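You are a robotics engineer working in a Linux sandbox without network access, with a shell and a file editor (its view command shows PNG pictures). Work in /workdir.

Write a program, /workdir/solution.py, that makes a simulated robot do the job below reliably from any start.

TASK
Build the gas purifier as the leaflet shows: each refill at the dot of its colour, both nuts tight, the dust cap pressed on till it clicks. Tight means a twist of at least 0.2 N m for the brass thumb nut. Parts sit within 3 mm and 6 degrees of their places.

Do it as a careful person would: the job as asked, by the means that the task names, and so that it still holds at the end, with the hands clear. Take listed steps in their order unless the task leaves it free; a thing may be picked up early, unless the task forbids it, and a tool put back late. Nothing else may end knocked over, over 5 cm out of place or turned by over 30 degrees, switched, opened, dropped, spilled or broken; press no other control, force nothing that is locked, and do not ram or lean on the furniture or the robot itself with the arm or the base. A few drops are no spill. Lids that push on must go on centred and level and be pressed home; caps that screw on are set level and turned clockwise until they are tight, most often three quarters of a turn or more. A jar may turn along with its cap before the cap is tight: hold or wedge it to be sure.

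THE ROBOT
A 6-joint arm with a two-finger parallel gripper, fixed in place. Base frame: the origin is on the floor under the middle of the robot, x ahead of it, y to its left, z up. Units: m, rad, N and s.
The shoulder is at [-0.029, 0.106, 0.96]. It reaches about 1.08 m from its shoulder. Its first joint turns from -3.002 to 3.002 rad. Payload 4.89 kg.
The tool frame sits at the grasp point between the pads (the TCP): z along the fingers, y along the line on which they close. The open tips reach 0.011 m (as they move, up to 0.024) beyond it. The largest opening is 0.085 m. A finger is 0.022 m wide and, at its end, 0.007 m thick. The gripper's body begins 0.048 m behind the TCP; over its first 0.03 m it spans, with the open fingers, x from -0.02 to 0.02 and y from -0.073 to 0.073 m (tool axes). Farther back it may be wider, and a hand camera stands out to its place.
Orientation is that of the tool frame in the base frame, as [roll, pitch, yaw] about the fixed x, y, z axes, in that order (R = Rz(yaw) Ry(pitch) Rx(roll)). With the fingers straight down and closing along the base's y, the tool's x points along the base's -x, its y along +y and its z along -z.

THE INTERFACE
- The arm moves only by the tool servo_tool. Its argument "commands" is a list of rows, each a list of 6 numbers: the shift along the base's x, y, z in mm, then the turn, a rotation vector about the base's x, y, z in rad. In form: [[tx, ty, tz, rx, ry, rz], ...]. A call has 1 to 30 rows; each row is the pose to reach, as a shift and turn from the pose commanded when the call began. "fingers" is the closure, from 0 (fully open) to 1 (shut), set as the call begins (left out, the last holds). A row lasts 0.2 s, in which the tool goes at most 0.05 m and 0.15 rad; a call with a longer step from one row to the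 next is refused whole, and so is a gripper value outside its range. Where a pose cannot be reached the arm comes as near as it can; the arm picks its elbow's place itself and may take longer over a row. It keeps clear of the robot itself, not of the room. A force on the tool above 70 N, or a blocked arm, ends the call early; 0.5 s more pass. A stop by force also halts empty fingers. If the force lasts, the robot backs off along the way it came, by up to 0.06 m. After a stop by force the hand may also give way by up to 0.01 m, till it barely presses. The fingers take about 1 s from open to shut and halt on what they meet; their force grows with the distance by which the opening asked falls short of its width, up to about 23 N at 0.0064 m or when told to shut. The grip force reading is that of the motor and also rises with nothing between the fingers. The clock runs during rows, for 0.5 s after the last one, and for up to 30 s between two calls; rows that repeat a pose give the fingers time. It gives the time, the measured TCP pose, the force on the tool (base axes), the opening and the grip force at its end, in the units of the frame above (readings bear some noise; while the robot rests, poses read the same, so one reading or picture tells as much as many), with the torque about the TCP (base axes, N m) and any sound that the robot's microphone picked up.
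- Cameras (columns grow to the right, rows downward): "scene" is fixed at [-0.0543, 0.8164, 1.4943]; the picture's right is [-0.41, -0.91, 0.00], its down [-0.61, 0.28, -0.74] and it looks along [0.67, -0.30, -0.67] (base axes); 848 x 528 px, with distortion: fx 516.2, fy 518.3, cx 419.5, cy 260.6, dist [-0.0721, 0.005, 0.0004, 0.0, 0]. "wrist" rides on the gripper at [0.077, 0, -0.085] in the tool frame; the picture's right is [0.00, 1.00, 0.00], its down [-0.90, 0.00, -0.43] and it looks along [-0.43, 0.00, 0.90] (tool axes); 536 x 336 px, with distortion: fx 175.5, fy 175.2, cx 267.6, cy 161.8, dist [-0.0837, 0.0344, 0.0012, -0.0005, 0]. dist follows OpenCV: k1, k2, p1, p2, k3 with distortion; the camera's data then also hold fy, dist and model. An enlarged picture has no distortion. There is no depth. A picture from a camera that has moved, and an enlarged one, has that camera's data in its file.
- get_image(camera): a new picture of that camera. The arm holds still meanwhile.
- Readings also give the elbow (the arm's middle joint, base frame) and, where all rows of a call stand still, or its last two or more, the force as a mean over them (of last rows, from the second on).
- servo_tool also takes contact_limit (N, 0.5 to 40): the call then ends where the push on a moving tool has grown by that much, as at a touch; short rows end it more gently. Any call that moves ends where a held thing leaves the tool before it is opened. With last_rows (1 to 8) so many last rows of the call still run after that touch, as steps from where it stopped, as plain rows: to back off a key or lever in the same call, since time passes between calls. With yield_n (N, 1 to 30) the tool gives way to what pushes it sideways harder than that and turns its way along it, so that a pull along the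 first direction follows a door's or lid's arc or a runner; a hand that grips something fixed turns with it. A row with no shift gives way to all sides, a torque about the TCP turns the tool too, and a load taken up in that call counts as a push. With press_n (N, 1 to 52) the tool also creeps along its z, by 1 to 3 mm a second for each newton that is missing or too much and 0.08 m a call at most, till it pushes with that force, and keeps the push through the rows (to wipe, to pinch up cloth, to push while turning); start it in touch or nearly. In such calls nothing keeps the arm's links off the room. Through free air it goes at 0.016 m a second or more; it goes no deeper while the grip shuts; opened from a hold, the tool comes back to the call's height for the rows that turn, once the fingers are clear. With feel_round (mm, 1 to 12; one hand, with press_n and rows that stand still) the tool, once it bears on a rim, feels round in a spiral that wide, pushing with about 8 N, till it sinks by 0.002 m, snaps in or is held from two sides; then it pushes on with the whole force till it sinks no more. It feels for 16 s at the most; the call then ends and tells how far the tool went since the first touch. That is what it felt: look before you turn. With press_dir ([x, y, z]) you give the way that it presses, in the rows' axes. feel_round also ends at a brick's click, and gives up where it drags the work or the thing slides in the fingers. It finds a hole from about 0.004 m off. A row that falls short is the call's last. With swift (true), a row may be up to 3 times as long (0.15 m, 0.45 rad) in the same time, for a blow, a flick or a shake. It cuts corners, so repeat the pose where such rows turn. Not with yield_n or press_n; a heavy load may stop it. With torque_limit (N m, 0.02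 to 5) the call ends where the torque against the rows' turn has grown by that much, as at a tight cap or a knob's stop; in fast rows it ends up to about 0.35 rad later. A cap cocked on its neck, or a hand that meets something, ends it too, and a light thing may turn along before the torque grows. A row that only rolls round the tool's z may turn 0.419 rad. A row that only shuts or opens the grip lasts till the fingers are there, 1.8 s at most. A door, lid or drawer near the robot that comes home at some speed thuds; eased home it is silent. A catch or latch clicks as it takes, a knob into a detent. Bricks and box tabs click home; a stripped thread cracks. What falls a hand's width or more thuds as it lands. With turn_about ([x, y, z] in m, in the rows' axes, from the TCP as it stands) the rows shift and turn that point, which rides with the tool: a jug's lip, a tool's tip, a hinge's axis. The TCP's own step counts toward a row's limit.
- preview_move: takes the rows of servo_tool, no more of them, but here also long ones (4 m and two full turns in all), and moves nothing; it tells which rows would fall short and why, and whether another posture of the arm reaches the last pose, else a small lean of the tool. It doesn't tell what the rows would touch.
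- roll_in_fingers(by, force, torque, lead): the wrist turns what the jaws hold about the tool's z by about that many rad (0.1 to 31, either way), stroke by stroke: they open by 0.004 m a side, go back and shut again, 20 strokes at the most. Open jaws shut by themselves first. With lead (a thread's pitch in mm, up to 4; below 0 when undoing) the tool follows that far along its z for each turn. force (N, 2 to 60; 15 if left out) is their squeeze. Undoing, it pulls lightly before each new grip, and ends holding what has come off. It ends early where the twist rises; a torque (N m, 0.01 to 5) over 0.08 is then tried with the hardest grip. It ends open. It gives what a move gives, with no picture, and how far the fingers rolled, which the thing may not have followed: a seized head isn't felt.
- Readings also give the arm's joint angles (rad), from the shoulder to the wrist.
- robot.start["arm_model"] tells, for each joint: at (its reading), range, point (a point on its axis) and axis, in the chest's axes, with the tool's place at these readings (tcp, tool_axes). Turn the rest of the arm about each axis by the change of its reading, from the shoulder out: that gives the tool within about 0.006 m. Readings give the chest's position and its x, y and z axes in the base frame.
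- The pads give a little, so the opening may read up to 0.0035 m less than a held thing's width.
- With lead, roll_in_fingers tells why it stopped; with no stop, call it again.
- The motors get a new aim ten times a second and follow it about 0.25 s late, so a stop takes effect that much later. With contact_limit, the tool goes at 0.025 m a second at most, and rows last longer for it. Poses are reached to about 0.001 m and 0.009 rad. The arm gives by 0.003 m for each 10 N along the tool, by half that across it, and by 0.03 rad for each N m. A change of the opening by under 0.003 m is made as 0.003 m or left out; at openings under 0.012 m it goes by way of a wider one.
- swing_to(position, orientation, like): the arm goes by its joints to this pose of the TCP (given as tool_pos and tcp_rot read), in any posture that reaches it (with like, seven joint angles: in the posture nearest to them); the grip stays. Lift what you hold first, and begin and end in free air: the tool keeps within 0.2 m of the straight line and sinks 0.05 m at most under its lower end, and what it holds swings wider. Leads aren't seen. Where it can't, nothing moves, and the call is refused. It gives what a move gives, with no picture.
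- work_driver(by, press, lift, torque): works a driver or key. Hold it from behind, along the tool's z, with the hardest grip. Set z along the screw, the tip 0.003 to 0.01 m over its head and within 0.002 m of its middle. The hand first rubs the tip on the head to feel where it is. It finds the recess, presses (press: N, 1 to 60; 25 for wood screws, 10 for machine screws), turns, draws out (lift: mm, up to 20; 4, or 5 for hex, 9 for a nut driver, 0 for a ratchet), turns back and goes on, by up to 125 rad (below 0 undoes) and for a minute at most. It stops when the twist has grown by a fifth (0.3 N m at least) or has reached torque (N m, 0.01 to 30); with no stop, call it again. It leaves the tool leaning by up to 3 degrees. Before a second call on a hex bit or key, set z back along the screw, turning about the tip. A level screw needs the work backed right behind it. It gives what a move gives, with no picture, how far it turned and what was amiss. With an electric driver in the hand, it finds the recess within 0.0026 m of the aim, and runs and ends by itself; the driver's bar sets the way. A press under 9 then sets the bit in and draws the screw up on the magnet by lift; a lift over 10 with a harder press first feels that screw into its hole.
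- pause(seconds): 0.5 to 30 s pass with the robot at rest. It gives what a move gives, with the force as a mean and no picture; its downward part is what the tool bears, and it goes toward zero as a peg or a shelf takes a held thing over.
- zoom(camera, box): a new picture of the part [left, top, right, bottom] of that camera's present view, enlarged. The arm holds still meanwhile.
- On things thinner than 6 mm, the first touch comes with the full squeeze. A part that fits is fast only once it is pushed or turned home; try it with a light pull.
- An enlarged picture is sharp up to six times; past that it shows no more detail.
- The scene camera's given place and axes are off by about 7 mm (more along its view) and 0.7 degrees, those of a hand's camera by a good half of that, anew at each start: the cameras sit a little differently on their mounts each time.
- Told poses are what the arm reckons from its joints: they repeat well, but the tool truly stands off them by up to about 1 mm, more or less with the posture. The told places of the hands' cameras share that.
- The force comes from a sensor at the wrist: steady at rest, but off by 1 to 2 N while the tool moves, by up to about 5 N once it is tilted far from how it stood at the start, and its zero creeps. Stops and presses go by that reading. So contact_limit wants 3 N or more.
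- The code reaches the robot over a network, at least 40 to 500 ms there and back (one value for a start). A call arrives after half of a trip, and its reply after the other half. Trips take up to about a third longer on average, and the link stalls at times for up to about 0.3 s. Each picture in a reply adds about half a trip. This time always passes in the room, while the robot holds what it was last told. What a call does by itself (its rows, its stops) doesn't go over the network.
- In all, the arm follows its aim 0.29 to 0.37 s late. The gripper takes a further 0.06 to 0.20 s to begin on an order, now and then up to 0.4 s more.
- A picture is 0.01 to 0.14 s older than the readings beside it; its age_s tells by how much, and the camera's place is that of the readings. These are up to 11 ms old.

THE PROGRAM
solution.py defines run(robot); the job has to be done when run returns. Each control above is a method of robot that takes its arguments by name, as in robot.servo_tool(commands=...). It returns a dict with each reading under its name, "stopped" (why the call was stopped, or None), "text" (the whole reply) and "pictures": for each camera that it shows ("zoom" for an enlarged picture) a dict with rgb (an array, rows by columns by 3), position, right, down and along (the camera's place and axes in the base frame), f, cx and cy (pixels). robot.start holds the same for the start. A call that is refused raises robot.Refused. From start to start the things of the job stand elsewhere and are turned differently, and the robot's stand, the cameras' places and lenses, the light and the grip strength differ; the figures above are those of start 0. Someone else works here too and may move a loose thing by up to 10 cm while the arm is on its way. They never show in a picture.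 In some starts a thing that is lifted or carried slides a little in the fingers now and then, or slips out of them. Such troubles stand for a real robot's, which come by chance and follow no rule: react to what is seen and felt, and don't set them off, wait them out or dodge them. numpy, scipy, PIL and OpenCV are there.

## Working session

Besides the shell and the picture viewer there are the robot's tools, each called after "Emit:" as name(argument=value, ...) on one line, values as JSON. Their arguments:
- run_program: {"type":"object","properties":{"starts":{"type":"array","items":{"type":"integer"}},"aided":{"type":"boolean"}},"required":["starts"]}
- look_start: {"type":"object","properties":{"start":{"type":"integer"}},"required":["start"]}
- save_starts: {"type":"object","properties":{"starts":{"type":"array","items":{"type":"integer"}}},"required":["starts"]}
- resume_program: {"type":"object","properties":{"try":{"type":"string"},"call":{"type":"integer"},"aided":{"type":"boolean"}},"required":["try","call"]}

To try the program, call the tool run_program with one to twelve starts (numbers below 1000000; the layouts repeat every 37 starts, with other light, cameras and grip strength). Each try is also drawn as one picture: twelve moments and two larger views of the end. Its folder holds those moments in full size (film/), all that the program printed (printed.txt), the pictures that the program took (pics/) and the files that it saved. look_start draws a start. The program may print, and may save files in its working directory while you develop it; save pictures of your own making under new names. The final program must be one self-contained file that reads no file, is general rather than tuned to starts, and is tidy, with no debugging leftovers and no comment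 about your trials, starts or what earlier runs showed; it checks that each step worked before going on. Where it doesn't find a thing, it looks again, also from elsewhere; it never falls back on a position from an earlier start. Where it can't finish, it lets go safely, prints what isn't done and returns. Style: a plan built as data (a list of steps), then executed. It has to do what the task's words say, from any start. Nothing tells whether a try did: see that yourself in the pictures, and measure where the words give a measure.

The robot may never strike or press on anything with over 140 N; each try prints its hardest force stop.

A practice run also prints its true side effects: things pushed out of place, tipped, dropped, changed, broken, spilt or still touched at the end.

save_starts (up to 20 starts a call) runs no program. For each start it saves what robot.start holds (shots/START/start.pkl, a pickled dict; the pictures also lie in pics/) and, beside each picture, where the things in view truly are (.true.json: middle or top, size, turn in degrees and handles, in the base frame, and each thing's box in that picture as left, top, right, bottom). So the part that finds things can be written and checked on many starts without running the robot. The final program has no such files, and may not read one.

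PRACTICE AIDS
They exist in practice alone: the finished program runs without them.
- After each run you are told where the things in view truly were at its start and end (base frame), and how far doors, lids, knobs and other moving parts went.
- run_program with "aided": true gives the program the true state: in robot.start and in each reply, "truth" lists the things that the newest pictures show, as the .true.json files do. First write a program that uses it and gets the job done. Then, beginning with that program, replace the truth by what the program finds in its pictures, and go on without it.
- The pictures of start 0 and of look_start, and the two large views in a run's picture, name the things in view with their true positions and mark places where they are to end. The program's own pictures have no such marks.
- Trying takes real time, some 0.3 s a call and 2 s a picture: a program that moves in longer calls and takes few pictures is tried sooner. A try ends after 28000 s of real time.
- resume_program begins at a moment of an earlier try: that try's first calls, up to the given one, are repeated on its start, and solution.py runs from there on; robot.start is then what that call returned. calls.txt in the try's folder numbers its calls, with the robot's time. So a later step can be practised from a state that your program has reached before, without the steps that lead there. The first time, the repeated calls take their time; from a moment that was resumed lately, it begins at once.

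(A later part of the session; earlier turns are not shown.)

```bash
cd /workdir; cat src/10_geometry.py src/20_things.py
```

```text
"""Builds the gas purifier in the order of its leaflet.

The job is a list of steps (PLAN). For each step the part is found with the cameras, gripped,
measured in the fingers, set in place by sight and touch, and checked there.
"""
from contextlib import suppress
from dataclasses import dataclass, field, replace
from functools import cached_property, lru_cache
from itertools import product

import cv2
import numpy as np
from scipy import ndimage
from scipy.spatial import ConvexHull, KDTree
from scipy.spatial.transform import Rotation

MM = 0.001
DEG = np.pi / 180
X, Y, Z = np.eye(3)


class Trouble(Exception):
    """An action did not go as it should."""


# ---------------------------------------------------------------------------------------------
# Geometry
# ---------------------------------------------------------------------------------------------

def norm(v):
    return np.sqrt((v * v).sum(-1))


def unit(v):
    return v / (norm(v)[..., None] + 1e-12)


def cross(a, b):
    return a[..., [1, 2, 0]] * b[..., [2, 0, 1]] - a[..., [2, 0, 1]] * b[..., [1, 2, 0]]


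def wrap(angle):
    return (angle + np.pi) % (2 * np.pi) - np.pi


def heading(angle):
    return np.array([np.cos(angle), np.sin(angle), 0.0])


def bearing(v):
    return np.arctan2(v[1], v[0])


def angle_between(a, b):
    return np.arctan2(norm(cross(a, b)), a @ b)


def turn(vector):
    return cv2.Rodrigues(np.asarray(vector, float))[0]


def turn_vector(matrix):
    return Rotation.from_matrix(matrix).as_rotvec()


def swing(a, b):
    """The least turn that takes the direction a to b."""
    axis = cross(a, b)
    if norm(axis) < 1e-9:
        axis = cross(a, X if abs(a[0]) < 0.9 else Y)
    return turn(unit(axis) * angle_between(a, b))


def frame(origin=(0, 0, 0), axes=np.eye(3)):
    pose = np.eye(4)
    pose[:3, :3], pose[:3, 3] = axes, origin
    return pose


def axes_from(x, z):
    x = unit(x - z * (x @ z))
    return np.stack([x, cross(z, x), z], 1)


def inverse(pose):
    return frame(-pose[:3, 3] @ pose[:3, :3], pose[:3, :3].T)


def apply(pose, points):
    return np.asarray(points) @ pose[:3, :3].T + pose[:3, 3]


def shifted(pose, by):
    return frame(pose[:3, 3] + by, pose[:3, :3])


def turned(pose, rotation, about):
    return frame(about + rotation @ (pose[:3, 3] - about), rotation @ pose[:3, :3])


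def circle(centre, radius, count=None):
    """Points and tangents of a circle about the z axis."""
    angle = np.linspace(0, 2 * np.pi, count or int(np.clip(radius / (0.3 * MM), 16, 60)), False)
    cos, sin = np.cos(angle), np.sin(angle)
    return centre + radius * np.stack([cos, sin, 0 * cos], 1), np.stack([-sin, cos, 0 * cos], 1)


def line(start, end):
    """Points and tangents of a straight line."""
    count = int(np.clip(norm(end - start) / (2 * MM), 2, 40))
    points = start + ((np.arange(count) + 0.5) / count)[:, None] * (end - start)
    return points, np.tile(unit(end - start), (count, 1))


def slab(start, step, half):
    """Where the rays start + t * step enter and leave the range from -half to half."""
    step = np.where(np.abs(step) < 1e-9, 1e-9, step)
    a, b = (-half - start) / step, (half - start) / step
    return np.minimum(a, b), np.maximum(a, b)


class Box:
    """A box, given by its ranges in mm, turned about its middle."""

    def __init__(self, x, y, z, rotation=(0, 0, 0)):
        ranges = np.array([x, y, z]) * MM
        self.pose = frame(ranges.mean(1), turn(rotation))
        self.half = np.abs(ranges[:, 1] - ranges[:, 0]) / 2
        self.back = inverse(self.pose)
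        self.corners = apply(self.pose, (np.indices((2, 2, 2)).reshape(3, 8).T * 2 - 1) * self.half)

    def distance(self, points):
        out = np.abs(apply(self.back, points)) - self.half
        return norm(np.maximum(out, 0)) + np.minimum(out.max(-1), 0)

    def blocks(self, points, eye, margin):
        start = apply(self.back, points)
        enter, leave = slab(start, apply(self.back, eye) - start, self.half + margin)
        return np.minimum(leave.min(-1), 1) > np.maximum(enter.max(-1), 0)

    def edges(self, eye):
        return [line(self.corners[a], self.corners[a | bit])
                for a in range(8) for bit in (1, 2, 4) if not a & bit]

    def skin(self, spacing):
        grids = [np.linspace(-h, h, int(np.ceil(2 * h / spacing)) + 1) for h in self.half]
        points = np.stack(np.meshgrid(*grids), -1).reshape(-1, 3)
        return apply(self.pose, points[np.isclose(np.abs(points), self.half).any(1)])


class Tube:
    """An upright cylinder, with a bore or without; sizes in mm."""

    def __init__(self, radius, z, at=(0, 0), bore=0):
        self.radius, self.bore = radius * MM, bore * MM
        self.middle = np.array([*at, (z[0] + z[1]) / 2]) * MM
        self.half = (z[1] - z[0]) / 2 * MM
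        self.corners = np.concatenate([circle(self.middle + s * self.half * Z, self.radius, 16)[0]
                                       for s in (-1, 1)])

    def distance(self, points):
        local = points - self.middle
        out = np.stack([norm(local[..., :2]) - self.radius, np.abs(local[..., 2]) - self.half], -1)
        return norm(np.maximum(out, 0)) + np.minimum(out.max(-1), 0)

    def blocks(self, points, eye, margin):
        start, step = points - self.middle, eye - points
        speed = (step[:, :2] ** 2).sum(1) + 1e-12
        nearest = -(start[:, :2] * step[:, :2]).sum(1) / speed
        miss = norm(start[:, :2] + nearest[:, None] * step[:, :2])

        def within(radius):
            width = np.sqrt(np.maximum(radius ** 2 - miss ** 2, 0) / speed)
            return nearest - width, nearest + width

        enter, leave = slab(start[:, 2], step[:, 2], self.half + margin)
        near, far = within(self.radius + margin)
        enter, leave = np.maximum(np.maximum(enter, near), 0), np.minimum(np.minimum(leave, far), 1)
        near, far = within(max(self.bore - margin, 0) if self.bore else 0)
        return (leave > enter) & ((enter < near) | (leave > far))

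    def edges(self, eye):
        ends = [self.middle - self.half * Z, self.middle + self.half * Z]
        found = [circle(end, r) for end in ends for r in (self.radius, self.bore) if r]
        level = (eye - self.middle) * [1, 1, 0]
        if norm(level) > 1.05 * self.radius:
            for side in (-1, 1):
                angle = bearing(level) + side * np.arccos(self.radius / norm(level))
                found.append(line(*(end + self.radius * heading(angle) for end in ends)))
        return found

    def skin(self, spacing):
        heights = np.linspace(-self.half, self.half, int(np.ceil(2 * self.half / spacing)) + 1)
        count = int(2 * np.pi * self.radius / spacing) + 6
        return np.concatenate([circle(self.middle + z * Z, self.radius, count)[0] for z in heights])



# ---------------------------------------------------------------------------------------------
# The things on the bench
# ---------------------------------------------------------------------------------------------

def ramp(value, low, high):
    return np.clip((value - low) / (high - low), 0, 1)


def hue(angle, spread, weakest, strongest=9):
    """A rule that rates a pixel by the angle and the strength of its redness and blueness."""
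    def rule(light, red, blue):
        off, strength = np.abs(wrap(np.arctan2(blue, red) - angle * DEG)) / DEG, np.hypot(red, blue)
        return (ramp(off, 1.3 * spread, 0.7 * spread) * ramp(strength, 0.7 * weakest, 1.3 * weakest)
                * ramp(strength, 1.15 * strongest, 0.85 * strongest))
    return rule


BLUE, GREEN, TEAL, RED = hue(122, 22, 0.35), hue(215, 20, 0.33), hue(170, 18, 0.35), hue(-6, 18, 0.35)
BRONZE, BRASS, YELLOW = hue(-45, 28, 0.09, 0.42), hue(-70, 16, 0.36, 0.92), hue(-82, 12, 0.82)


def black_tint(light, red, blue):
    return ramp(light, -0.8, -1.15) * ramp(np.hypot(red, blue - 0.07), 0.25, 0.12)


def glass_tint(light, red, blue):
    return ramp(-red - 0.55 * blue, 0.025, 0.075) * ramp(np.hypot(red, blue), 0.3, 0.2)


def steel_tint(light, red, blue):
    return ramp(light, -0.8, -0.4) * ramp(blue, 0.015, 0.045) * ramp(np.hypot(red, blue), 0.2, 0.13)




@dataclass(frozen=True)
class Hold:
    """How a part is gripped from above, in mm and degrees."""
    width: float
    pinch: float            # the height on its axis that lies between the pads
    bite: float             # how far the fingertips reach past that
    tilt: float             # how far the hand may lean
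    top: float              # the height at which the fingertips feel its top,
    gap: float = 13         # with this opening between them
    give: float = 0         # how much wider it is before it is squeezed


@dataclass(eq=False)
class Kind:
    """A sort of thing. Its frame has the origin under its middle and z upward, as it is built in."""
    name: str
    solids: list
    hold: Hold = None
    tint: object = None
    body: tuple = None      # radius and range of the cylinder that bears the tint, in mm
    skirt: float = 0        # how far the thing goes on below that cylinder, in mm
    drawn: list = None
    marks: list = ()
    telltales: list = ()    # edges by which its ends are told apart
    holder: list = ()       # what it first sits on, on its board
    channels: np.ndarray = field(default_factory=lambda: np.eye(3) / np.sqrt(3))
    clear: bool = False
    either_end: bool = False
    round: bool = True

    @cached_property
    def corners(self):
        return np.concatenate([solid.corners for solid in self.solids])

    @cached_property
    def middle(self):
        return (self.corners.min(0) + self.corners.max(0)) / 2

    @cached_property
    def extent(self):
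        return norm(self.corners - self.middle).max()

    @cached_property
    def height(self):
        return self.corners[:, 2].max()

    @cached_property
    def short(self):
        return self.extent < 25 * MM

    @cached_property
    def axis(self):
        return Z if self.round else X

    @cached_property
    def centre(self):
        """The middle of the tinted body."""
        return self.middle + (np.mean(self.body[1:]) * MM - self.middle @ self.axis) * self.axis

    @cached_property
    def skin(self):
        return np.concatenate([solid.skin(5 * MM) for solid in self.solids])

    def distance(self, points):
        return np.min([solid.distance(points) for solid in self.solids], 0)

    def edges(self, eye):
        solids = self.solids if self.drawn is None else self.drawn
        return [edge for solid in solids for edge in solid.edges(eye)] + list(self.marks)


@dataclass(eq=False)
class Thing:
    kind: Kind
    pose: np.ndarray
    built_in: bool = False

    @property
    def middle(self):
        return apply(self.pose, self.kind.middle)

    @property
    def corners(self):
        return apply(self.pose, self.kind.corners)

    @property
    def upright(self):
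        return (abs(self.pose[2, 2]) if self.kind.either_end else self.pose[2, 2]) > 0.85

    def near_line(self, other, eye):
        ray = unit(other.middle - eye)
        return norm(cross(self.middle - eye, ray)) < self.kind.extent + other.kind.extent


def rim(x, y, z, radius):
    return circle(np.array([x, y, z]) * MM, radius * MM, 40)


PLATE, BOSS_TOP, SPIGOT_TOP, STUD_TOP = 26, 40, 61, 175
COLUMNS, ROW, PORT = (-60, 0, 60), 34, (92, 2)
DOTS = np.array([(x, 0, PLATE) for x in COLUMNS]) * MM
POSTS = [solid for x in (-108, 108)
         for solid in (Tube(6, (PLATE, 146), (x, ROW)), Tube(3, (146, STUD_TOP), (x, ROW)))]
BOSSES = [solid for x in COLUMNS for solid in (Tube(13.7, (PLATE, BOSS_TOP - 2), (x, ROW)),
                                               Tube(4, (BOSS_TOP - 2, SPIGOT_TOP), (x, ROW)))]
BASE = Kind("base", [Box((-124, 124), (-12, 74), (0, PLATE)), Tube(6, (PLATE, 42), PORT),
                     Box((-141, -124), (24, 38), (5, 19)), *POSTS, *BOSSES],
            drawn=[], marks=[rim(x, 0, PLATE, 6.75) for x in COLUMNS], round=False)

CAP = Kind("dust cap", [Tube(7.5, (0, 15))], Hold(15, 10, 5, 15, 15, 0), YELLOW, (7.5, 0, 16),
           telltales=[rim(0, 0, 11.3, 7.55), rim(0, 0, -0.1, 4.4)], holder=[Tube(2.5, (0, 8))])
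RING = Kind("seal ring", [Tube(20, (0, 5), bore=14.5)], Hold(18.5, 2.5, 2.3, 0, 5, give=21), RED, (20, 0, 5),
            holder=[Tube(17, (-7, 0)), Tube(13.5, (0, 4))], either_end=True)
FRIT = Kind("frit", [Tube(12.4, (0, 9), bore=4.2)], Hold(24.5, 5, 3.5, 5, 9), BRONZE, (12.4, 0, 9),
            drawn=[Tube(12.4, (0.8, 8.2), bore=4.2)], holder=[Tube(7, (-6, 0)), Tube(3, (0, 5))], either_end=True)
REFILLS = [Kind(f"{colour} refill", [Tube(12, (0, 69)), Tube(10, (69, 72))], Hold(24, 58, 12, 15, 72), tint, (12, 14, 72), 14,
                drawn=[Tube(12, (0, 14)), Tube(12, (14, 68.7))], marks=[rim(0, 0, 72, 10)])
           for colour, tint in (("blue", BLUE), ("green", GREEN), ("black", black_tint))]
SLEEVE = Kind("sleeve", [Tube(18, (0, 102.5), bore=15)], Hold(35.5, 88, 12, 15, 102, 28), glass_tint, (18, 0, 102.5),
              drawn=[Tube(18, (0.8, 101.7), bore=15.3)], channels=np.array([(0.4, 0.4, 0.4), (-2.2, 3.4, -1.2)]).T,
              clear=True, either_end=True)
HEAD = Kind("sleeve head", [Tube(14, (0, 8)), Tube(18, (8, 20)), Tube(2, (20, 28))], Hold(35.5, 14, 4, 5, 20),
            steel_tint, (18, 8, 20), 3, drawn=[Tube(18, (8, 20))],
            telltales=[rim(0, 0, 20, 3.7), rim(0, 0, 0, 14), rim(0, 0, 8, 14)], holder=[Tube(16, (0, 3))])
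BAR = Kind("clamp bar", [Box((-122, 122), (-16, 16), (0, 12))], Hold(32, 6, 4, 0, 12), TEAL, (16, -122, 122),
           marks=[rim(x, 0, 12, 3.25 if abs(x) > 100 else 4.6) for x in (-108, *COLUMNS, 108)], round=False)
NUT = Kind("thumb nut", [Tube(6.7, (0, 4)), Tube(13.5, (4, 14), bore=3.4)], Hold(26.8, 9, 4, 0, 14), BRASS, (13.5, 4, 14),
           drawn=[Tube(13.45, (4.4, 13.9), bore=3.4)], telltales=[rim(0, 0, 0, 6.7), rim(0, 0, 4, 6.7)],
           holder=[Tube(2.5, (0, 8))])
```

```bash
cd /workdir; cat src/30_arm.py src/40_views.py src/45_fitting.py
```

```text
# ---------------------------------------------------------------------------------------------
# The arm and the hand
# ---------------------------------------------------------------------------------------------

FULL_OPENING = 85 * MM
ROW_SHIFT, ROW_TURN = 48 * MM, 0.145
LINK_RADIUS = 48 * MM
FINGERS_AND_PALM = 11


def fingertip(opening):
    """How far the fingertips reach beyond the TCP."""
    return np.sqrt((57.15 * MM) ** 2 - (opening / 2 - 5.2 * MM) ** 2) - 32.4 * MM


def link(start, end, half_width):
    """A finger's link between two (y, z) points, in mm."""
    start, end = np.array(start), np.array(end)
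    (y, z), half = (start + end) / 2, norm(end - start) / 2 + 4
    return Box((-half_width, half_width), (y - half, y + half), (z - 6, z + 6),
               bearing(end - start) * X)


@lru_cache(None)
def hand_solids(opening_mm):
    """The hand in the tool frame: fingers and palm first, then the body and the camera."""
    half, tip = opening_mm / 2, fingertip(opening_mm * MM) / MM
    knuckle_y, knuckle_z = (np.interp(opening_mm, (0, 38, 85), v)
                            for v in ((57, 62, 63.5), (-65, -75, -89)))
    solids = []
    for s in (-1, 1):
        solids += [Box((-11, 11), (s * half, s * (half + 7)), (tip - 38, tip)),
                   Box((-8, 8), (s * (half + 7), s * (half + 13.5)), (tip - 45, tip - 6)),
                   link((s * (half + 7.5), tip - 44), (s * (half + 26), tip - 50), 14),
                   link((s * (half + 26), tip - 50), (s * knuckle_y, knuckle_z), 14),
                   link((s * 12.7, -79), (s * (half + 7.5), tip - 44), 19)]
    return solids + [Box((-15, 15), (-42, 42), (-103, -50)),
                     Tube(38, (-190, -103)),
                     Box((-55, -31), (-15, 15), (-123, -85)),
                     Box((34, 74), (-6, 6), (-121, -110), -25 * DEG * Y),
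                     Box((68, 94), (-14, 14), (-114, -87), -25 * DEG * Y)]


@lru_cache(None)
def hand_corners(opening_mm):
    return np.concatenate([solid.corners for solid in hand_solids(opening_mm)])


class Linkage:
    """The arm's inverse kinematics, in the elbow-up posture in which it starts."""

    def __init__(self, start):
        model = start["arm_model"]
        point, across = np.array(model["point"]), np.array(model["axis"][1])

        def gap(a, b):
            return norm(cross(b - a, across))

        self.root = point[0] + start["chest position"]
        self.upper, self.fore = gap(point[1], point[3]), gap(point[3], point[4])
        self.offset, self.wrist = (point[5] - point[0]) @ across, abs((point[6] - point[5]) @ model["axis"][5])
        self.hand = abs((model["tcp"] - point[5]) @ model["axis"][6])
        self.roll_limit = model["range"][6][1] - 0.1

    def solve(self, tool):
        """(first joint, last joint, points along the arm), or None where the pose is out of reach."""
        x, z = tool[:3, 0], tool[:3, 2]
        centre = tool[:3, 3] - self.hand * z - self.root
        if norm(centre[:2]) < 0.27:
            return None
        first = bearing(centre) - np.arcsin(self.offset / norm(centre[:2]))
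        out, across = heading(first), heading(first + np.pi / 2)
        if abs(z @ across) > 0.9:
            return None
        pivot = unit(cross(z, across))
        wrist = centre - self.wrist * pivot - self.offset * across
        span = norm(wrist)
        last = np.arctan2(-x @ cross(z, pivot), -x @ pivot)
        if not 0.25 < span < self.upper + self.fore - 12 * MM or abs(last) > self.roll_limit:
            return None
        lean = np.arctan2(wrist @ out, wrist[2]) - np.arccos(
            (self.upper ** 2 + span ** 2 - self.fore ** 2) / (2 * self.upper * span))
        elbow = self.upper * (np.sin(lean) * out + np.cos(lean) * Z)
        knee = wrist + self.offset * across
        bones = [(elbow, wrist), (wrist - 0.02 * across, knee), (knee - 0.02 * pivot, centre),
                 (centre - 0.02 * z, centre + 0.03 * z)]
        points = [a + (b - a) * np.arange(count + 1)[:, None] / count for (a, b), count in zip(bones, (16, 6, 5, 2))]
        return first, last, np.concatenate(points) + self.root

    def blend(self, start, end):
        """The straight way between two poses, as a function; the wrist keeps within its range."""
        leans = [swing(-Z, pose[:3, 2]) for pose in (start, end)]
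        spins = [bearing(lean.T @ pose[:3, 0]) for lean, pose in zip(leans, (start, end))]
        spin = wrap(spins[1] - spins[0])
        a, b = self.solve(start), self.solve(end)
        if a and b:
            spin += 2 * np.pi * np.round((b[0] - a[0] - b[1] + a[1] - spin) / (2 * np.pi))
        lean_a, lean_b = (turn_vector(lean) for lean in leans)

        def at(s):
            axes = turn(lean_a + s * (lean_b - lean_a)) @ axes_from(heading(spins[0] + s * spin), -Z)
            return frame(start[:3, 3] + s * (end[:3, 3] - start[:3, 3]), axes)

        stages = [at(s)[:3, :3] for s in np.linspace(0, 1, 7)]
        fastest = max(norm(turn_vector(b @ a.T)) for a, b in zip(stages, stages[1:]))
        return at, norm(end[:3, 3] - start[:3, 3]), 6.1 * fastest

    def rows(self, way, shift=ROW_SHIFT, rotation=ROW_TURN):
        """Poses along a list of waypoints, a row's length apart at most."""
        poses = []
        for start, end in zip(way, way[1:]):
            at, length, angle = self.blend(start, end)
            count = int(np.ceil(max(length / shift, angle / rotation) - 1e-6))
            poses += [at(k / count) for k in range(1, count + 1)]
        return poses or way[-1:]


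class Arm:
    """Moves the robot and keeps its latest readings."""

    def __init__(self, robot):
        self.robot = robot
        self.linkage = Linkage(robot.start)
        self.clicks = 0
        self.read(robot.start)

    def read(self, reply):
        self.reply = reply
        self.tool = frame(reply["tool_pos"], Rotation.from_euler("xyz", reply["tcp_rot"]).as_matrix())
        self.opening = reply["opening"]
        self.force, self.torque = np.array(reply["contact_force"]), np.array(reply["torque"])
        sounds = " ".join(text for text in reply["text"].splitlines() if text.startswith("heard"))
        self.clicks += "snap" in sounds or "click" in sounds
        log("heard", sounds, only=bool(sounds))
        return reply["stopped"]

    def run_rows(self, poses, opening=None, **options):
        """Goes through the poses; returns why it stopped early, or None."""
        if opening is not None:
            options["fingers"] = float(np.clip(1 - opening / FULL_OPENING, 0, 1))
        origin = self.tool
        for first in range(0, len(poses), 30):
            batch = poses[first:first + 30]
            commands = [[*((pose - origin)[:3, 3] / MM).tolist(),
                         *turn_vector(pose[:3, :3] @ origin[:3, :3].T).tolist()] for pose in batch]
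            stopped = self.read(self.robot.servo_tool(commands=commands, **options))
            if stopped:
                return stopped
            origin = batch[-1]
        return None

    def move(self, *way, shift=ROW_SHIFT, rest=1, **options):
        poses = self.linkage.rows([self.tool, *way], shift)
        return self.run_rows(poses + poses[-1:] * rest, **options)

    def press(self, force, rows=6, circling=0.0, **options):
        """Pushes straight down with that force, on the spot or going round in a circle of that radius."""
        poses = [shifted(self.tool, circling * heading(k * np.pi / 4)) for k in range(rows)] + [self.tool] * 2
        return self.run_rows(poses, press_n=force, press_dir=[0, 0, -1], **options)

    def set_fingers(self, opening):
        return self.run_rows([self.tool], opening)


# ---------------------------------------------------------------------------------------------
# Pictures
# ---------------------------------------------------------------------------------------------

def camera_pose(picture):
    return frame(picture["position"], np.stack([picture[k] for k in ("right", "down", "along")], 1))


def pick_pixels(image, pixels):
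    flat = np.ascontiguousarray(pixels.reshape(-1, 2), np.float32)
    rows = -(-len(flat) // 256)
    grid = np.resize(flat, (rows, 256, 2))
    values = cv2.remap(image, grid, None, cv2.INTER_LINEAR, borderMode=cv2.BORDER_REPLICATE)
    return values.reshape(rows * 256, -1)[:len(flat)].reshape(*pixels.shape[:-1], *image.shape[2:])


class View:
    """A picture without distortion, with the robot's pose at that time."""

    def __init__(self, camera, picture, tool, opening):
        self.camera, self.rgb, self.tool = camera, picture["rgb"], tool
        self.told, self.f = camera_pose(picture), picture["f"]
        if camera.name == "wrist":      # its place is taken from the tool's, by which the arm is steered
            self.told[:3, 3] = tool[:3, 3] - self.told[:3, :3] @ inverse(camera.mount)[:3, 3]
        self.centre = np.array([picture["cx"], picture["cy"]])
        self.size = np.array(self.rgb.shape[1::-1])
        self.hand = hand_solids(round(opening / MM))
        self.tints = {}

    @property
    def pose(self):
        return self.told @ self.camera.pose

    @property
    def eye(self):
        return self.pose[:3, 3]

    def project(self, points):
        local = apply(inverse(self.pose), points)
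        return self.centre + self.f * local[..., :2] / np.maximum(local[..., 2:], 1e-3)

    def rays(self, pixels):
        flat = (pixels - self.centre) / self.f
        return np.concatenate([flat, np.ones_like(flat[..., :1])], -1) @ self.pose[:3, :3].T

    def inside(self, pixels, border=1):
        return ((pixels >= border) & (pixels < self.size - 1 - border)).all(-1)

    def scale(self, point):
        """Pixels for each metre at that point."""
        return self.f / max(apply(inverse(self.pose), point)[2], 0.05)

    @cached_property
    def logs(self):
        return np.log(cv2.GaussianBlur(self.rgb.astype(np.float32), (0, 0), 0.8) + 12)

    @cached_property
    def colours(self):
        """Lightness, redness and blueness, as logarithms and against the bench top."""
        red, green, blue = cv2.split(self.logs - self.camera.white.astype(np.float32))
        return green, red - green, blue - green

    def tint(self, rule):
        if rule not in self.tints:
            self.tints[rule] = rule(*self.colours).astype(np.float16)
        return self.tints[rule].astype(np.float32)

    @cached_property
    def clear(self):
        """1 where the fingers do not hide the bench."""
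        mask = np.ones(self.rgb.shape[:2], np.uint8)
        for solid in self.hand[:FINGERS_AND_PALM]:
            corners = apply(self.tool, solid.corners)
            corners = corners[apply(inverse(self.pose), corners)[:, 2] > 5 * MM]
            if len(corners) > 2:
                hull = cv2.convexHull(np.clip(self.project(corners), -9999, 9999).astype(np.int32))
                cv2.fillConvexPoly(mask, hull, 0)
        return cv2.erode(mask, np.ones((9, 9), np.uint8))

    def shows(self, pixels):
        column, row = np.moveaxis(np.clip(pixels, 0, self.size - 1).astype(int), -1, 0)
        return self.inside(pixels) & (self.clear[row, column] > 0)


class Camera:
    """One of the two cameras. Its pose is how it truly sits against the place that it is told at."""

    def __init__(self, arm, name):
        self.arm, self.name, self.lens = arm, name, arm.robot.start["pictures"][name]
        self.mount, self.size = camera_pose(self.lens), np.array(self.lens["rgb"].shape[1::-1])
        if name == "wrist":
            self.mount = inverse(arm.tool) @ self.mount
        self.pose = np.eye(4)
        self.balance(self.lens["rgb"])

    def balance(self, *pictures):
        """Takes the bright part of these pictures, which is the bench top, for white."""
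        pixels = np.concatenate([rgb[::3, ::3].reshape(-1, 3) for rgb in pictures])
        self.white = np.log(np.median(pixels[pixels[:, 1] >= np.percentile(pixels[:, 1], 70)], 0) + 12.0)

    def shoot(self, points):
        """An enlarged picture that takes in the points."""
        told = self.arm.tool @ self.mount if self.name == "wrist" else self.mount
        local = apply(inverse(told @ self.pose), points)
        flat = local[:, :2] / np.maximum(local[:, 2:], 0.3 * norm(local)[:, None])
        square = np.minimum((flat ** 2).sum(1, keepdims=True), 2)
        flat *= 1 + self.lens["dist"][0] * square + self.lens["dist"][1] * square ** 2
        pixels = np.clip(flat * self.lens["f"] + [self.lens["cx"], self.lens["cy"]], 0, self.size)
        low, high = pixels.min(0), pixels.max(0)
        return self.crop((low + high) / 2 / self.size, ((high - low) / self.size).max())

    def crop(self, middle, share):
        """An enlarged picture of that share of the field's width."""
        half = self.size * np.clip(share, 1 / 6, 0.98) / 2
        middle = np.clip(middle * self.size, half, self.size - half)
        box = np.rint(np.r_[middle - half, middle + half]).astype(int).tolist()
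        return View(self, self.arm.robot.zoom(camera=self.name, box=box)["pictures"]["zoom"],
                    self.arm.tool, self.arm.opening)

    def tool_for(self, eye, side, tilt):
        """The tool's pose with the hand's camera at the eye and on that side, the fingers tilted away from it."""
        axes = axes_from(heading(side), -np.sin(tilt) * heading(side) - np.cos(tilt) * Z)
        return frame(eye - axes @ self.mount[:3, 3], axes)

# ---------------------------------------------------------------------------------------------
# Fitting a thing's edges to pictures
# ---------------------------------------------------------------------------------------------

@dataclass
class Edges:
    """Points on a thing's edges, and where a picture shows them."""
    view: View
    thing: Thing
    points: np.ndarray
    normals: np.ndarray
    pixels: np.ndarray
    weights: np.ndarray

    def misses(self):
        shown = self.view.project(apply(self.thing.pose, self.points))
        return ((shown - self.pixels) * self.normals).sum(1)


def open_edges(view, thing, others):
    """The points and tangents of the thing's edges that nothing hides in this view."""
    eye = apply(inverse(thing.pose), view.eye)
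    points, tangents = (np.concatenate(part) for part in zip(*thing.kind.edges(eye)))
    keep = view.inside(view.project(apply(thing.pose, points)), 4)
    blockers = [(thing.pose, thing.kind.solids, -0.15 * MM),
                (view.tool, view.hand[:FINGERS_AND_PALM], 1.5 * MM)]
    blockers += [(other.pose, other.kind.solids, 0.3 * MM) for other in others
                 if other is not thing and not other.kind.clear and other.near_line(thing, view.eye)]
    for pose, solids, margin in blockers:
        local, local_eye = apply(inverse(pose) @ thing.pose, points), apply(inverse(pose), view.eye)
        for solid in solids:
            keep &= ~solid.blocks(local, local_eye, margin)
    return points[keep], tangents[keep]


def find_edges(view, thing, reach, others=()):
    """Looks across each edge of the thing, as far as the reach, for the step in the picture."""
    points, tangents = open_edges(view, thing, others)
    if len(points) < 4:
        return None
    pixels = view.project(apply(thing.pose, points))
    along = unit(view.project(apply(thing.pose, points + 0.1 * MM * tangents)) - pixels)
    normals = along[:, ::-1] * [1, -1]
    span = int(np.clip(reach * view.scale(thing.middle), 2, 40))
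    steps = np.arange(-span - 2, span + 3.0)
    grid = (pixels[:, None, None] + steps[:, None, None] * normals[:, None, None]
            + np.arange(-3, 3.1, 1.5)[:, None] * along[:, None, None])
    profile = pick_pixels(view.logs, grid).mean(2) @ thing.kind.channels
    slope = norm(profile[:, 2:] - profile[:, :-2])
    inner, offsets = slope[:, 1:-1], steps[2:-2]
    peaks = (inner >= slope[:, :-2]) & (inner >= slope[:, 2:])
    best = np.argmax(peaks * np.minimum(inner, 0.25) * np.exp(-(offsets / span) ** 2), 1)
    row = np.arange(len(best))
    before, top, after = (slope[row, best + k] for k in range(3))
    offset = offsets[best] + np.clip((after - before) / (2 * (2 * top - before - after) + 1e-9), -1, 1)
    return Edges(view, thing, points, normals, pixels + offset[:, None] * normals,
                 peaks[row, best] * ramp(top, 0.02, 0.12))


@dataclass
class Freedom:
    """How a pose may change in a fit: the spread of three shifts and of three turns about a point."""
    owner: object
    spread: tuple
    about: np.ndarray
    shift_axes: np.ndarray = field(default_factory=lambda: np.eye(3))
    turn_axes: np.ndarray = field(default_factory=lambda: np.eye(3))

    def __post_init__(self):
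        self.first, self.free = self.owner.pose, np.flatnonzero(self.spread)

    def set(self, values):
        change = np.zeros(6)
        change[self.free] = values * np.take(self.spread, self.free)
        self.owner.pose = shifted(turned(self.first, turn(self.turn_axes @ change[3:]), self.about),
                                  self.shift_axes @ change[:3])


def solve(misses, freedoms, values, weigh, rounds=3):
    """Weighted least squares over the freedoms; their spreads hold what the data leave open."""
    cuts = np.cumsum([len(freedom.free) for freedom in freedoms])[:-1]

    def at(trial):
        for freedom, part in zip(freedoms, np.split(trial, cuts)):
            freedom.set(part)
        return misses()

    for _ in range(rounds):
        miss = at(values)
        slopes = np.stack([(at(values + step) - miss) / 1e-3 for step in 1e-3 * np.eye(len(values))], 1)
        weighted = slopes.T * weigh(miss)
        values = values - np.linalg.solve(weighted @ slopes + np.eye(len(values)), weighted @ miss + values)
    at(values)
    return values


def fit(views, things, freedoms, reach, others=()):
    """Lays the things' edges on the pictures; returns the share of them that the pictures bear out."""
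    values = np.zeros(sum(len(freedom.free) for freedom in freedoms))
    share = 0.0
    for span in (reach, reach, max(reach / 2, 0.8 * MM), max(reach / 4, 0.7 * MM), 0.6 * MM):
        found = [find_edges(view, thing, span, others) for view in views for thing in things]
        found = [edges for edges in found if edges]
        if not found:
            return 0.0
        weights = np.concatenate([edges.weights for edges in found])
        scales = np.concatenate([np.full(len(e.weights), e.view.scale(e.thing.middle)) for e in found])
        loose = np.maximum(0.4 * span * scales, 0.7)

        def misses():
            return np.concatenate([edges.misses() for edges in found])

        values = solve(misses, freedoms, values,
                       lambda miss: 0.3 * weights / (1 + (miss / loose) ** 2) ** 2 / loose ** 2)
        share = float(np.mean(weights * (np.abs(misses()) < np.maximum(0.35 * MM * scales, 1.0))))
    return share
```

```bash
cd /workdir; cat src/50_planning.py src/55_depth.py src/60_finding.py
```

```text
# ---------------------------------------------------------------------------------------------
# Choosing grips and ways
# ---------------------------------------------------------------------------------------------

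FIELD_CORNER, FIELD_CELL = np.array([-87, -105, -222]) * MM, 3 * MM
PLAY = 5 * MM               # between each open finger and the part
AMPLE = 16 * MM             # more room than this is no better
FALL = 8 * MM               # a short part may be let go so high, where the fingers reach below it
CARRY_HEIGHT = 0.19         # above the bench top


@lru_cache(None)
def hand_field(opening_mm):
    points = FIELD_CORNER + FIELD_CELL * np.moveaxis(np.indices((74, 71, 94)), 0, -1)
    return np.min([solid.distance(points) for solid in hand_solids(opening_mm)], 0).astype(np.float32)


def hand_distance(opening, points):
    """The distance of points in the tool frame from the hand; exact up to 0.03 m."""
    cells = (points.reshape(-1, 3) - FIELD_CORNER) / FIELD_CELL
    field_ = hand_field(2 * round(opening / MM / 2))
    return ndimage.map_coordinates(field_, cells.T, order=1, mode="nearest").reshape(points.shape[:-1])


def open_width(kind):
    return (kind.hold.width + kind.hold.give) * MM + 2 * PLAY


def top_grip(kind, tilt=0, higher=0, along=0):
    """The tool's pose in the part's frame, coming from its top; in degrees and mm."""
    hold = kind.hold
    axes = turn(tilt * DEG * Y) @ axes_from(X, -Z)
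    pinch = np.array([along, 0, hold.pinch + higher]) * MM
    return frame(pinch - (fingertip(hold.width * MM) - hold.bite * MM) * axes[:, 2], axes)


def side_grip(kind, tilt, pinch, bite):
    """The tool's pose in the part's frame, with the pads' leading corners past its axis by the bite."""
    axes = turn(tilt * DEG * Y) @ axes_from(X, -Z)
    inward = np.sign(axes[0, 2]) * X
    corner = np.array([11 * MM * np.sign(np.round(axes[:, 0] @ inward, 3)), 0, fingertip(kind.hold.width * MM)])
    return frame(pinch * Z + bite * inward - axes @ corner, axes)


def top_grips(kind):
    """Grips from the part's top, each with its cost."""
    if not kind.round:
        return [(top_grip(kind, 0, higher, along), higher + abs(along) / 8)
                for higher in (0, 2.5, 4.5, 6.5) for along in (0, 15, -15, 30, -30)]
    return [(top_grip(kind, tilt, higher * kind.hold.bite), (tilt / 12) ** 2 + 7 * higher)
            for tilt in range(-kind.hold.tilt, kind.hold.tilt + 1, 5) for higher in (0, 0.6)]


def side_grips(kind, tilts):
    """Grips across the part's side, each with its cost; the first tilt is the best."""
    deepest, length = min(kind.hold.width / 2 - 2.5, 12) * MM, (kind.body[2] - kind.body[1]) * MM
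    return [(side_grip(kind, side * tilt, kind.centre[2] + along * length, share * deepest),
             abs(tilt - tilts[0]) / 15 + 4 * abs(along) + 4 * (1 - share))
            for tilt in tilts for side in (-1, 1) for along in (0, 0.2, -0.2) for share in (1, 0.55)]


def slant_grips(kind, tilts):
    """Grips on a short part in which the pads cover enough of its length, each with its cost; the first tilt is the best."""
    spine, tip, found = np.linspace(*kind.body[1:], 11)[:, None] * MM * Z, fingertip(kind.hold.width * MM), []
    for tilt, side, aside, bite in product(tilts, (-1, 1), (0, 4, -4, 8, -8), (0, 2, 4, 7)):
        axes = turn(side * tilt * DEG * Y) @ axes_from(X, -Z)
        grip = frame(kind.centre - axes @ (aside * MM * X + (tip - bite * MM) * Z), axes)
        local = apply(inverse(grip), spine)
        covered = np.mean((np.abs(local[:, 0]) < 10 * MM) & (local[:, 2] < tip - 1.5 * MM))
        if covered > 0.4:
            found.append((grip, abs(tilt - tilts[0]) / 15 + 6 * (1 - covered) + abs(aside) / 8 + (7 - bite) / 7))
    return found


def spins(kind, pose):
    """The poses that look the same as this one."""
    ends = [pose]
    if kind.either_end:
        ends.append(pose @ frame(kind.height * Z, turn(np.pi * X)))
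    if not kind.round:
        return [end @ frame(axes=turn(angle * Z)) for end in ends for angle in (0, np.pi)]
    steep = abs(pose[2, 2]) > 0.85
    first = 0 if steep else bearing(pose[2, :3])
    angles = range(0, 360, 10) if steep else [side + roll for side in (0, 180) for roll in (0, 12, -12, 24, -24)]
    return [end @ frame(axes=turn((first + angle * DEG) * Z)) for end in ends for angle in angles]


def takes(part):
    """The poses from which grips on the part are reckoned. A leaning ring counts as flat, and is taken where it is level."""
    if part.kind is not RING:
        return spins(part.kind, part.pose)
    flat = frame(np.r_[part.middle[:2], part.corners[:, 2].min()])
    return [pose for pose in spins(RING, flat) if part.upright and abs(pose[:3, 1] @ part.pose[:3, 2]) < 0.13]


@dataclass
class Carry:
    """One grip on a part, from where it is taken to where it is let go."""
    taken: np.ndarray
    grip: np.ndarray
    left: np.ndarray


class Bench:
    """What stands on the bench, and which poses and ways that leaves free."""

    def __init__(self, linkage, top):
        self.linkage, self.top = linkage, top
        self.things = []
        self.failed = []        # the tool's poses in grips that have failed
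        self.clutter = self.boards = self.holders = self.bare = np.zeros((0, 3))

    def add(self, thing):
        """Takes the thing in, and with it the points that were seen on it."""
        def apart(points, gap):
            return points[thing.kind.distance(apply(inverse(thing.pose), points)) > gap]

        self.things.append(thing)
        self.clutter, self.boards = apart(self.clutter, 13 * MM), apart(self.boards, 0)

    def add_holder(self, part):
        """Takes in the holder under a part that stands on a board."""
        foot = np.r_[part.middle[:2], part.corners[:, 2].min()]
        if abs(part.pose[2, 2]) > np.cos(5 * DEG) and foot[2] > self.top + BOARD / 2:
            self.holders = np.concatenate([self.holders, *(foot + solid.skin(5 * MM) for solid in part.kind.holder)])

    def forget(self, thing):
        self.things = [other for other in self.things if other is not thing]

    def obstacles(self, but=None):
        skins = [apply(thing.pose, thing.kind.skin) for thing in self.things if thing is not but]
        return KDTree(np.concatenate([self.clutter, self.boards, self.holders, *skins]))

    def loose(self, kind):
        return [thing for thing in self.things if thing.kind is kind and not thing.built_in]

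    def put_first(self, part):
        self.things.sort(key=lambda thing: thing is not part)

    def put_last(self, part):
        self.things.sort(key=lambda thing: thing is part)

    def free_places(self, part, tilt=0):
        """Poses of the part, tilted so far, on a few roomy bare spots within easy reach and away from the edge."""
        kind, obstacles, spots, found = part.kind, self.obstacles(part), self.bare, []
        sides = ConvexHull(spots[:, :2]).equations

        def inland(points):
            return -(points[:, :2] @ sides[:, :2].T + sides[:, 2]).max(1)

        gaps = KDTree(obstacles.data[obstacles.data[:, 2] > self.top + 1.5 * BOARD, :2]).query(spots[:, :2])[0]
        costs = (np.maximum(0.1 - gaps, 0) + 0.08 * norm(spots - part.middle) + np.maximum(0.06 - inland(spots), 0) / 2
                 + np.maximum(np.abs(norm((spots - self.linkage.root)[:, :2]) - 0.65) - 0.15, 0))
        for spot in spots[np.argsort(costs)]:
            if len(found) < 5 and all(norm(spot - other) > 0.07 for other in found):
                found.append(spot)
        yaws = range(-60, 61, 20) if tilt else range(0, 360, 20)        # a lying part's top points to the robot
        rows = np.array([(*spot[:2], FALL * kind.short, bearing(self.linkage.root - spot) + yaw * DEG, tilt * DEG)
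                         for spot in found for yaw in yaws])
        poses = [frame(centre - axes @ kind.centre, axes) for centre, axes in zip(*resting_poses(kind, rows, self.top))]
        poses = [pose for pose in poses if inland(apply(pose, kind.corners)).min() > -30 * MM
                 and obstacles.query(apply(pose, kind.skin), distance_upper_bound=6 * MM)[0].min() == np.inf]
        return [same for pose in poses for same in spins(kind, pose)] if tilt else poses

    def way_round(self, part):
        """A carry that stands the part upright on a bare spot or, failing that, lays it down there."""
        kind, across = part.kind, slant_grips if part.kind.short else side_grips
        if kind is RING or not kind.round:
            return self.best_carry(part, top_grips(kind), self.free_places(part))
        return (self.best_carry(part, top_grips(kind) + across(kind, (45, 35, 55, 25, 62)), self.free_places(part))
                or self.best_carry(part, across(kind, (90, 75, 105, 60, 120, 45, 135)), self.free_places(part, 90)))

    def best_shove(self, part):
        """The shut hand's pose behind a short part, and the push that takes the part to a level and roomy spot."""
        kind, obstacles, skin = part.kind, self.obstacles(part), apply(part.pose, part.kind.skin)
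        radius, low, best, limit = (kind.body[0] + 3) * MM, skin[:, 2].min(), None, np.inf
        plan = KDTree(obstacles.data[:, :2])
        for angle, length in product(range(0, 360, 15), (0.02, 0.035, 0.055)):
            way = heading(angle * DEG)
            if not part.upright and abs(way @ unit(part.pose[:3, 2] * [1, 1, 0])) < 0.7:     # it would roll
                continue
            ahead = part.middle + (length + radius * (not part.upright)) * way
            beneath = obstacles.data[plan.query_ball_point(ahead[:2], radius), 2]
            floor = beneath.max(initial=self.top - 1 * MM) + 1 * MM
            filled = min(len(beneath) * (5 * MM) ** 2 / (np.pi * radius ** 2), 1)
            if floor > low + 3 * MM:
                continue
            room = max(self.room(frame(np.r_[ahead[:2], floor + 1 * MM], turn(yaw * DEG * Z)) @ top_grip(kind),
                                 open_width(kind), obstacles) for yaw in range(0, 360, 30))
            if room < 3 * MM:
                continue
            depth = skin @ way - (skin @ way).min()
            tips = part.middle + ((skin @ way).min() - part.middle @ way - 16 * MM) * way
            tips[2] = skin[depth < 6 * MM, 2].mean() - 1 * MM + fingertip(0)
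            for yaw in 90, -90, 0, 180:
                tool, stroke = frame(tips, axes_from(heading((angle + yaw) * DEG), -Z)), (length + 7 * MM) * way
                cost = 10 * (1 - room / AMPLE) ** 2 + 80 * filled * (1 - filled) + 60 * length + (yaw % 180 == 0)
                for share in 0, 0.5, 1:
                    if cost < limit:
                        cost += self.strain(shifted(tool, share * stroke), 0, obstacles, 0.12) / 3
                if cost < limit:
                    best, limit = (tool, stroke), cost
        log("shove", limit)
        return best

    def room(self, tool, opening, obstacles, beneath=0.3 * MM):
        """The room that hand and arm have in this pose; what lies farther beneath the hand is no matter."""
        hand, posture = apply(tool, hand_corners(round(opening / MM))), self.linkage.solve(tool)
        low, high = hand.min(0) - [AMPLE, AMPLE, beneath], hand.max(0) + AMPLE
        if low[2] < self.top or not posture:
            return -1.0
        near = obstacles.data[obstacles.data[:, 2] > low[2]]
        near = near[((near > low) & (near < high)).all(1)]
        arm = obstacles.query(posture[2], distance_upper_bound=LINK_RADIUS + AMPLE)[0]
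        return min(hand_distance(opening, apply(inverse(tool), near)).min(initial=AMPLE),
                   np.minimum(arm, posture[2][:, 2] - self.top).min() - LINK_RADIUS)

    def strain(self, tool, opening, obstacles, rise, limit=np.inf):
        """How cramped it is to come to this pose and to leave it, along the fingers and upward."""
        ups = np.linspace(0, rise, int(rise / (22 * MM)) + 2)[:0:-1]
        way = [tool @ frame(-back * MM * Z) for back in (0, 15, 33, 52)]
        way += [shifted(start, up * Z) for start in [tool] + way[-1:] * int(tool[2, 2] > -0.99) for up in ups]
        worst = 0
        for pose in way:
            room = self.room(pose, opening, obstacles)
            worst = max(worst, 10 * (1 - room / AMPLE) ** 2)
            if room < 1.5 * MM or worst >= limit:
                return np.inf
        return worst

    def easiest(self, part, poses, grip, obstacles, limit=np.inf, liking=lambda tool: 0):
        """Of these poses of the part in that grip, the least awkward and its cost, if that is under the limit."""
        options = [(0.1 * posture[1] ** 2 + 30 * tool[2, 1] ** 2 + liking(tool), pose) for pose in poses
                   if (tool := pose @ grip)[2, 2] < -0.45 and (posture := self.linkage.solve(tool))
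                   and abs(posture[1]) < self.linkage.roll_limit - 0.2]
        best = None, np.inf
        for cost, pose in sorted(options, key=lambda pair: pair[0]):
            if cost < limit:
                rise = self.top + CARRY_HEIGHT - apply(pose, part.kind.corners)[:, 2].min()
                cost += self.strain(pose @ grip, open_width(part.kind), obstacles, rise, limit - cost)
            if cost < limit:
                best, limit = (pose, cost), cost
        return best

    def failures(self, point):
        """The grips that have failed about that point."""
        return [tool for tool in self.failed if norm((tool[:3, 3] - point)[:2]) < 25 * MM]

    def wariness(self, tool):
        """The cost of a grip that is much like one that has failed."""
        return sum(6 * (tool[:3, 1] @ other[:3, 1]) ** 8 for other in self.failures(tool[:3, 3]))

    def best_carry(self, part, grips, places, liking=lambda tool: 0):
        """The least awkward of the grips with which the part can be taken and left at one of the places."""
        obstacles, best, limit = self.obstacles(part), None, np.inf
        for grip, cost in sorted(grips, key=lambda pair: pair[1]):
            if cost >= limit:
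                break
            if hand_distance(open_width(part.kind), apply(inverse(grip), part.kind.skin)).min() < 2 * MM:
                continue
            taken, taking = self.easiest(part, takes(part), grip, obstacles, limit - cost, self.wariness)
            if taken is not None:
                left, leaving = self.easiest(part, places, grip, obstacles, limit - cost - taking, liking)
                if left is not None:
                    best, limit = Carry(taken, grip, left), cost + taking + leaving
                    best.cost = limit
        return best

    def route(self, start, end, opening, load=None, grip=None):
        """Waypoints up, across and down, as low as leaves room; the load rides in the grip."""
        obstacles = self.obstacles(load)

        def lifted(tool, height):
            points = apply(tool, hand_corners(round(opening / MM)))
            if load:
                points = np.concatenate([points, apply(tool @ inverse(grip), load.kind.corners)])
            return shifted(tool, max(self.top + height - points[:, 2].min(), 0) * Z)

        def room(tool):
            gaps = load.kind.distance(apply(grip @ inverse(tool), obstacles.data)) if load else [1]
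            return min(self.room(tool, opening, obstacles, 10 * MM), np.min(gaps))

        tight = [(0, None)]
        for height in CARRY_HEIGHT + np.array([0, 0.04, 0.08, 0.13, -0.04]):
            a, b = lifted(start, height), lifted(end, height)
            middle = self.linkage.blend(a, b)[0](0.5)
            outward = unit((middle[:3, 3] - self.linkage.root) * [1, 1, 0])
            for way in [a, b], *([a, shifted(middle, by * outward), b] for by in (-0.08, -0.18, 0.12)):
                tight.append((min(map(room, self.linkage.rows(way, 25 * MM, 0.2))), way))
                if tight[-1][0] > 10 * MM:
                    return way + [end]
        way = max(tight, key=lambda pair: pair[0])[1]
        if way is None:
            raise Trouble("there is no free way for the arm")
        return way + [end]


# ---------------------------------------------------------------------------------------------
# The lie of the bench: what stands about, and where it is bare
# ---------------------------------------------------------------------------------------------

STEREO_RANGE = 176          # pixels
BOARD = 8 * MM              # the thickness of the dark boards


class Chart:
    """A level grid of cells, about the origin of a frame on the bench top."""

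    def __init__(self, pose, half, cell=2.5 * MM):
        self.size = (2 * np.array(half) / cell).astype(int)
        self.cell, self.pose = cell, pose @ frame([-half[0], -half[1], 0])

    def point(self, row, column, height=0.0):
        return apply(self.pose, np.stack([column * self.cell, row * self.cell, height + 0 * row], -1))

    def layers(self, views, image_of, height):
        """Each view's image as it falls on the grid at that height, and where it does."""
        found = []
        for view in views:
            origin, across, down = apply(inverse(view.pose), self.point(*np.array([(0, 0, 1), (0, 1, 0)]), height))
            lens = np.array([[view.f, 0, view.centre[0]], [0, view.f, view.centre[1]], [0, 0, 1]])
            warp = lens @ np.stack([across - origin, down - origin, origin], 1)
            found.append([cv2.warpPerspective(image, warp, tuple(self.size), flags=cv2.WARP_INVERSE_MAP | 1)
                          for image in (image_of(view), view.clear.astype(np.float32))])
        return np.array(found).swapaxes(0, 1)

    def agreed(self, views, image_of, height):
        """What the views agree on at that height: their mean, less half their scatter."""
        values, shown = self.layers(views, image_of, height)
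        count = shown.sum(0)
        mean = (values * shown).sum(0) / np.maximum(count, 1)
        scatter = np.sqrt(((values - mean) ** 2 * shown).sum(0) / np.maximum(count, 1))
        return (mean - 0.5 * scatter) * (count > min(len(views), 2) - 0.1)


def fine_detail(view):
    bright = np.exp(view.colours[0])
    return bright - cv2.GaussianBlur(bright, (0, 0), 4)


def stereo(left, right):
    """Points on the patterned surfaces that two views from side by side agree on."""
    baseline = right.eye - left.eye
    axes = axes_from(baseline, unit(cross(baseline, left.pose[:3, 1])))
    column, row = np.meshgrid(np.arange(left.size[0] + STEREO_RANGE), np.arange(left.size[1]))
    flat = (np.stack([column - STEREO_RANGE, row], -1) - left.centre) / left.f
    rays = np.concatenate([flat, np.ones_like(flat[..., :1])], -1) @ axes.T
    details, shown = [], []
    for view in left, right:
        pixels = view.project(view.eye + rays)
        shown.append(view.shows(pixels))
        details.append(pick_pixels(fine_detail(view), pixels) * shown[-1])
    matcher = cv2.StereoSGBM_create(16, STEREO_RANGE - 16, 7, 400, 3200, 1, 63, 15, 60, 1)
    shift = matcher.compute(*(np.clip(128 + 500 * detail, 0, 255).astype(np.uint8) for detail in details)) / 16
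    patterned = cv2.blur(np.abs(cv2.Sobel(details[0], -1, 1, 0)), (7, 7)) > 0.05
    good = (shift > 16) & patterned & shown[0] & shown[1][row, np.maximum(column - shift, 0).astype(int)]
    return left.eye + rays[good] * (left.f * norm(baseline) / shift[good])[:, None]


def find_clutter(views, zone):
    """Points on all that stands up from the bench, where two pairs in a row of views agree."""
    cell, corner, shape = 6 * MM, np.array([-0.72, -0.3, 16 * MM]), (240, 130, 46)
    filled, backed = np.zeros(shape, bool), np.zeros(shape, np.uint8)
    for left, right in zip(views, views[1:]):
        cells = np.floor((apply(inverse(zone), stereo(left, right)) - corner) / cell).astype(int)
        counts = np.zeros(shape, np.uint16)
        np.add.at(counts, tuple(cells[((cells >= 0) & (cells < shape)).all(1)].T), 1)
        filled |= counts > 2
        backed += ndimage.binary_dilation(counts > 2)
    labels = ndimage.label(filled & (backed > 1), np.ones((3, 3, 3)))[0]
    solid = (labels > 0) & (np.bincount(labels.ravel())[labels] >= 8)
    return apply(zone, corner + (np.argwhere(solid) + 0.5) * cell)


def find_boards(views, chart):
    """Points on the tops of the dark boards."""
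    dark = chart.agreed(views, lambda view: ramp(view.colours[0], -0.45, -0.6), BOARD) > 0.6
    rows, columns = np.nonzero(ndimage.binary_opening(dark, iterations=3)[::2, ::2])
    return chart.point(2 * rows, 2 * columns, BOARD - 1 * MM)


def find_bare(views, chart):
    """Points on the bench top around which the views show nothing but its speckle."""
    details, shown = chart.layers(views, fine_detail, 0)
    lights = chart.layers(views, lambda view: view.colours[0], 0)[0]
    bare = np.zeros(details.shape[1:], bool)
    for k in range(len(views) - 1):
        a, b = details[k:k + 2]
        ab, aa, bb = (cv2.GaussianBlur(product, (0, 0), 3) for product in (a * b, a * a, b * b))
        bare |= ((ab > 0.25 * (aa + bb)) & (aa < 0.05 ** 2) & (shown[k:k + 2].min(0) > 0.9)
                 & (lights[k:k + 2].min(0) > -0.45))
    width = ndimage.distance_transform_edt(np.pad(ndimage.binary_closing(bare, iterations=3), 1))[1:-1, 1:-1]
    rows, columns = np.nonzero(width[::4, ::4] * chart.cell > 35 * MM)
    return chart.point(4 * rows, 4 * columns)


# ---------------------------------------------------------------------------------------------
# Finding things in pictures
# ---------------------------------------------------------------------------------------------

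def blobs(view, rule):
    """The middles of the patches of a tint."""
    _, _, sizes, middles = cv2.connectedComponentsWithStats((view.tint(rule) > 0.4).astype(np.uint8))
    return middles[1:][sizes[1:, cv2.CC_STAT_AREA] >= 10]


def dots_shown(view, pose):
    """How plainly the view shows each of the base's three dots, from 0 to 1."""
    rings = np.stack([circle(np.zeros(3), radius * MM, 12)[0] for radius in (3.5, 10.5)])
    pixels = view.project(apply(pose, DOTS[:, None, None] + rings))
    images = view.tint(BLUE), view.tint(GREEN), -view.colours[0] / 0.7
    steps = [np.subtract(*np.median(pick_pixels(image, dot), 1)) for image, dot in zip(images, pixels)]
    return np.clip(steps, 0, 1) * view.shows(pixels[:, 0]).all(1)


def sight_base(view):
    """The base's pose by its row of dots, whose spacing tells how far off they are; None if not in view."""
    best, found = 0.4, None
    for blue in view.rays(blobs(view, BLUE)):
        for green in view.rays(blobs(view, GREEN)):
            if max(blue[2], green[2]) > -0.2:
                continue
            step = green / -green[2] - blue / -blue[2]
            drop = norm(DOTS[1] - DOTS[0]) / (norm(step) + 1e-9)
            pose = frame(view.eye + drop * green / -green[2] - DOTS[1], axes_from(step, Z))
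            if 0.6 < pose[2, 3] < 0.9 and dots_shown(view, pose).min() > best:
                best, found = dots_shown(view, pose).min(), pose
    return found
```

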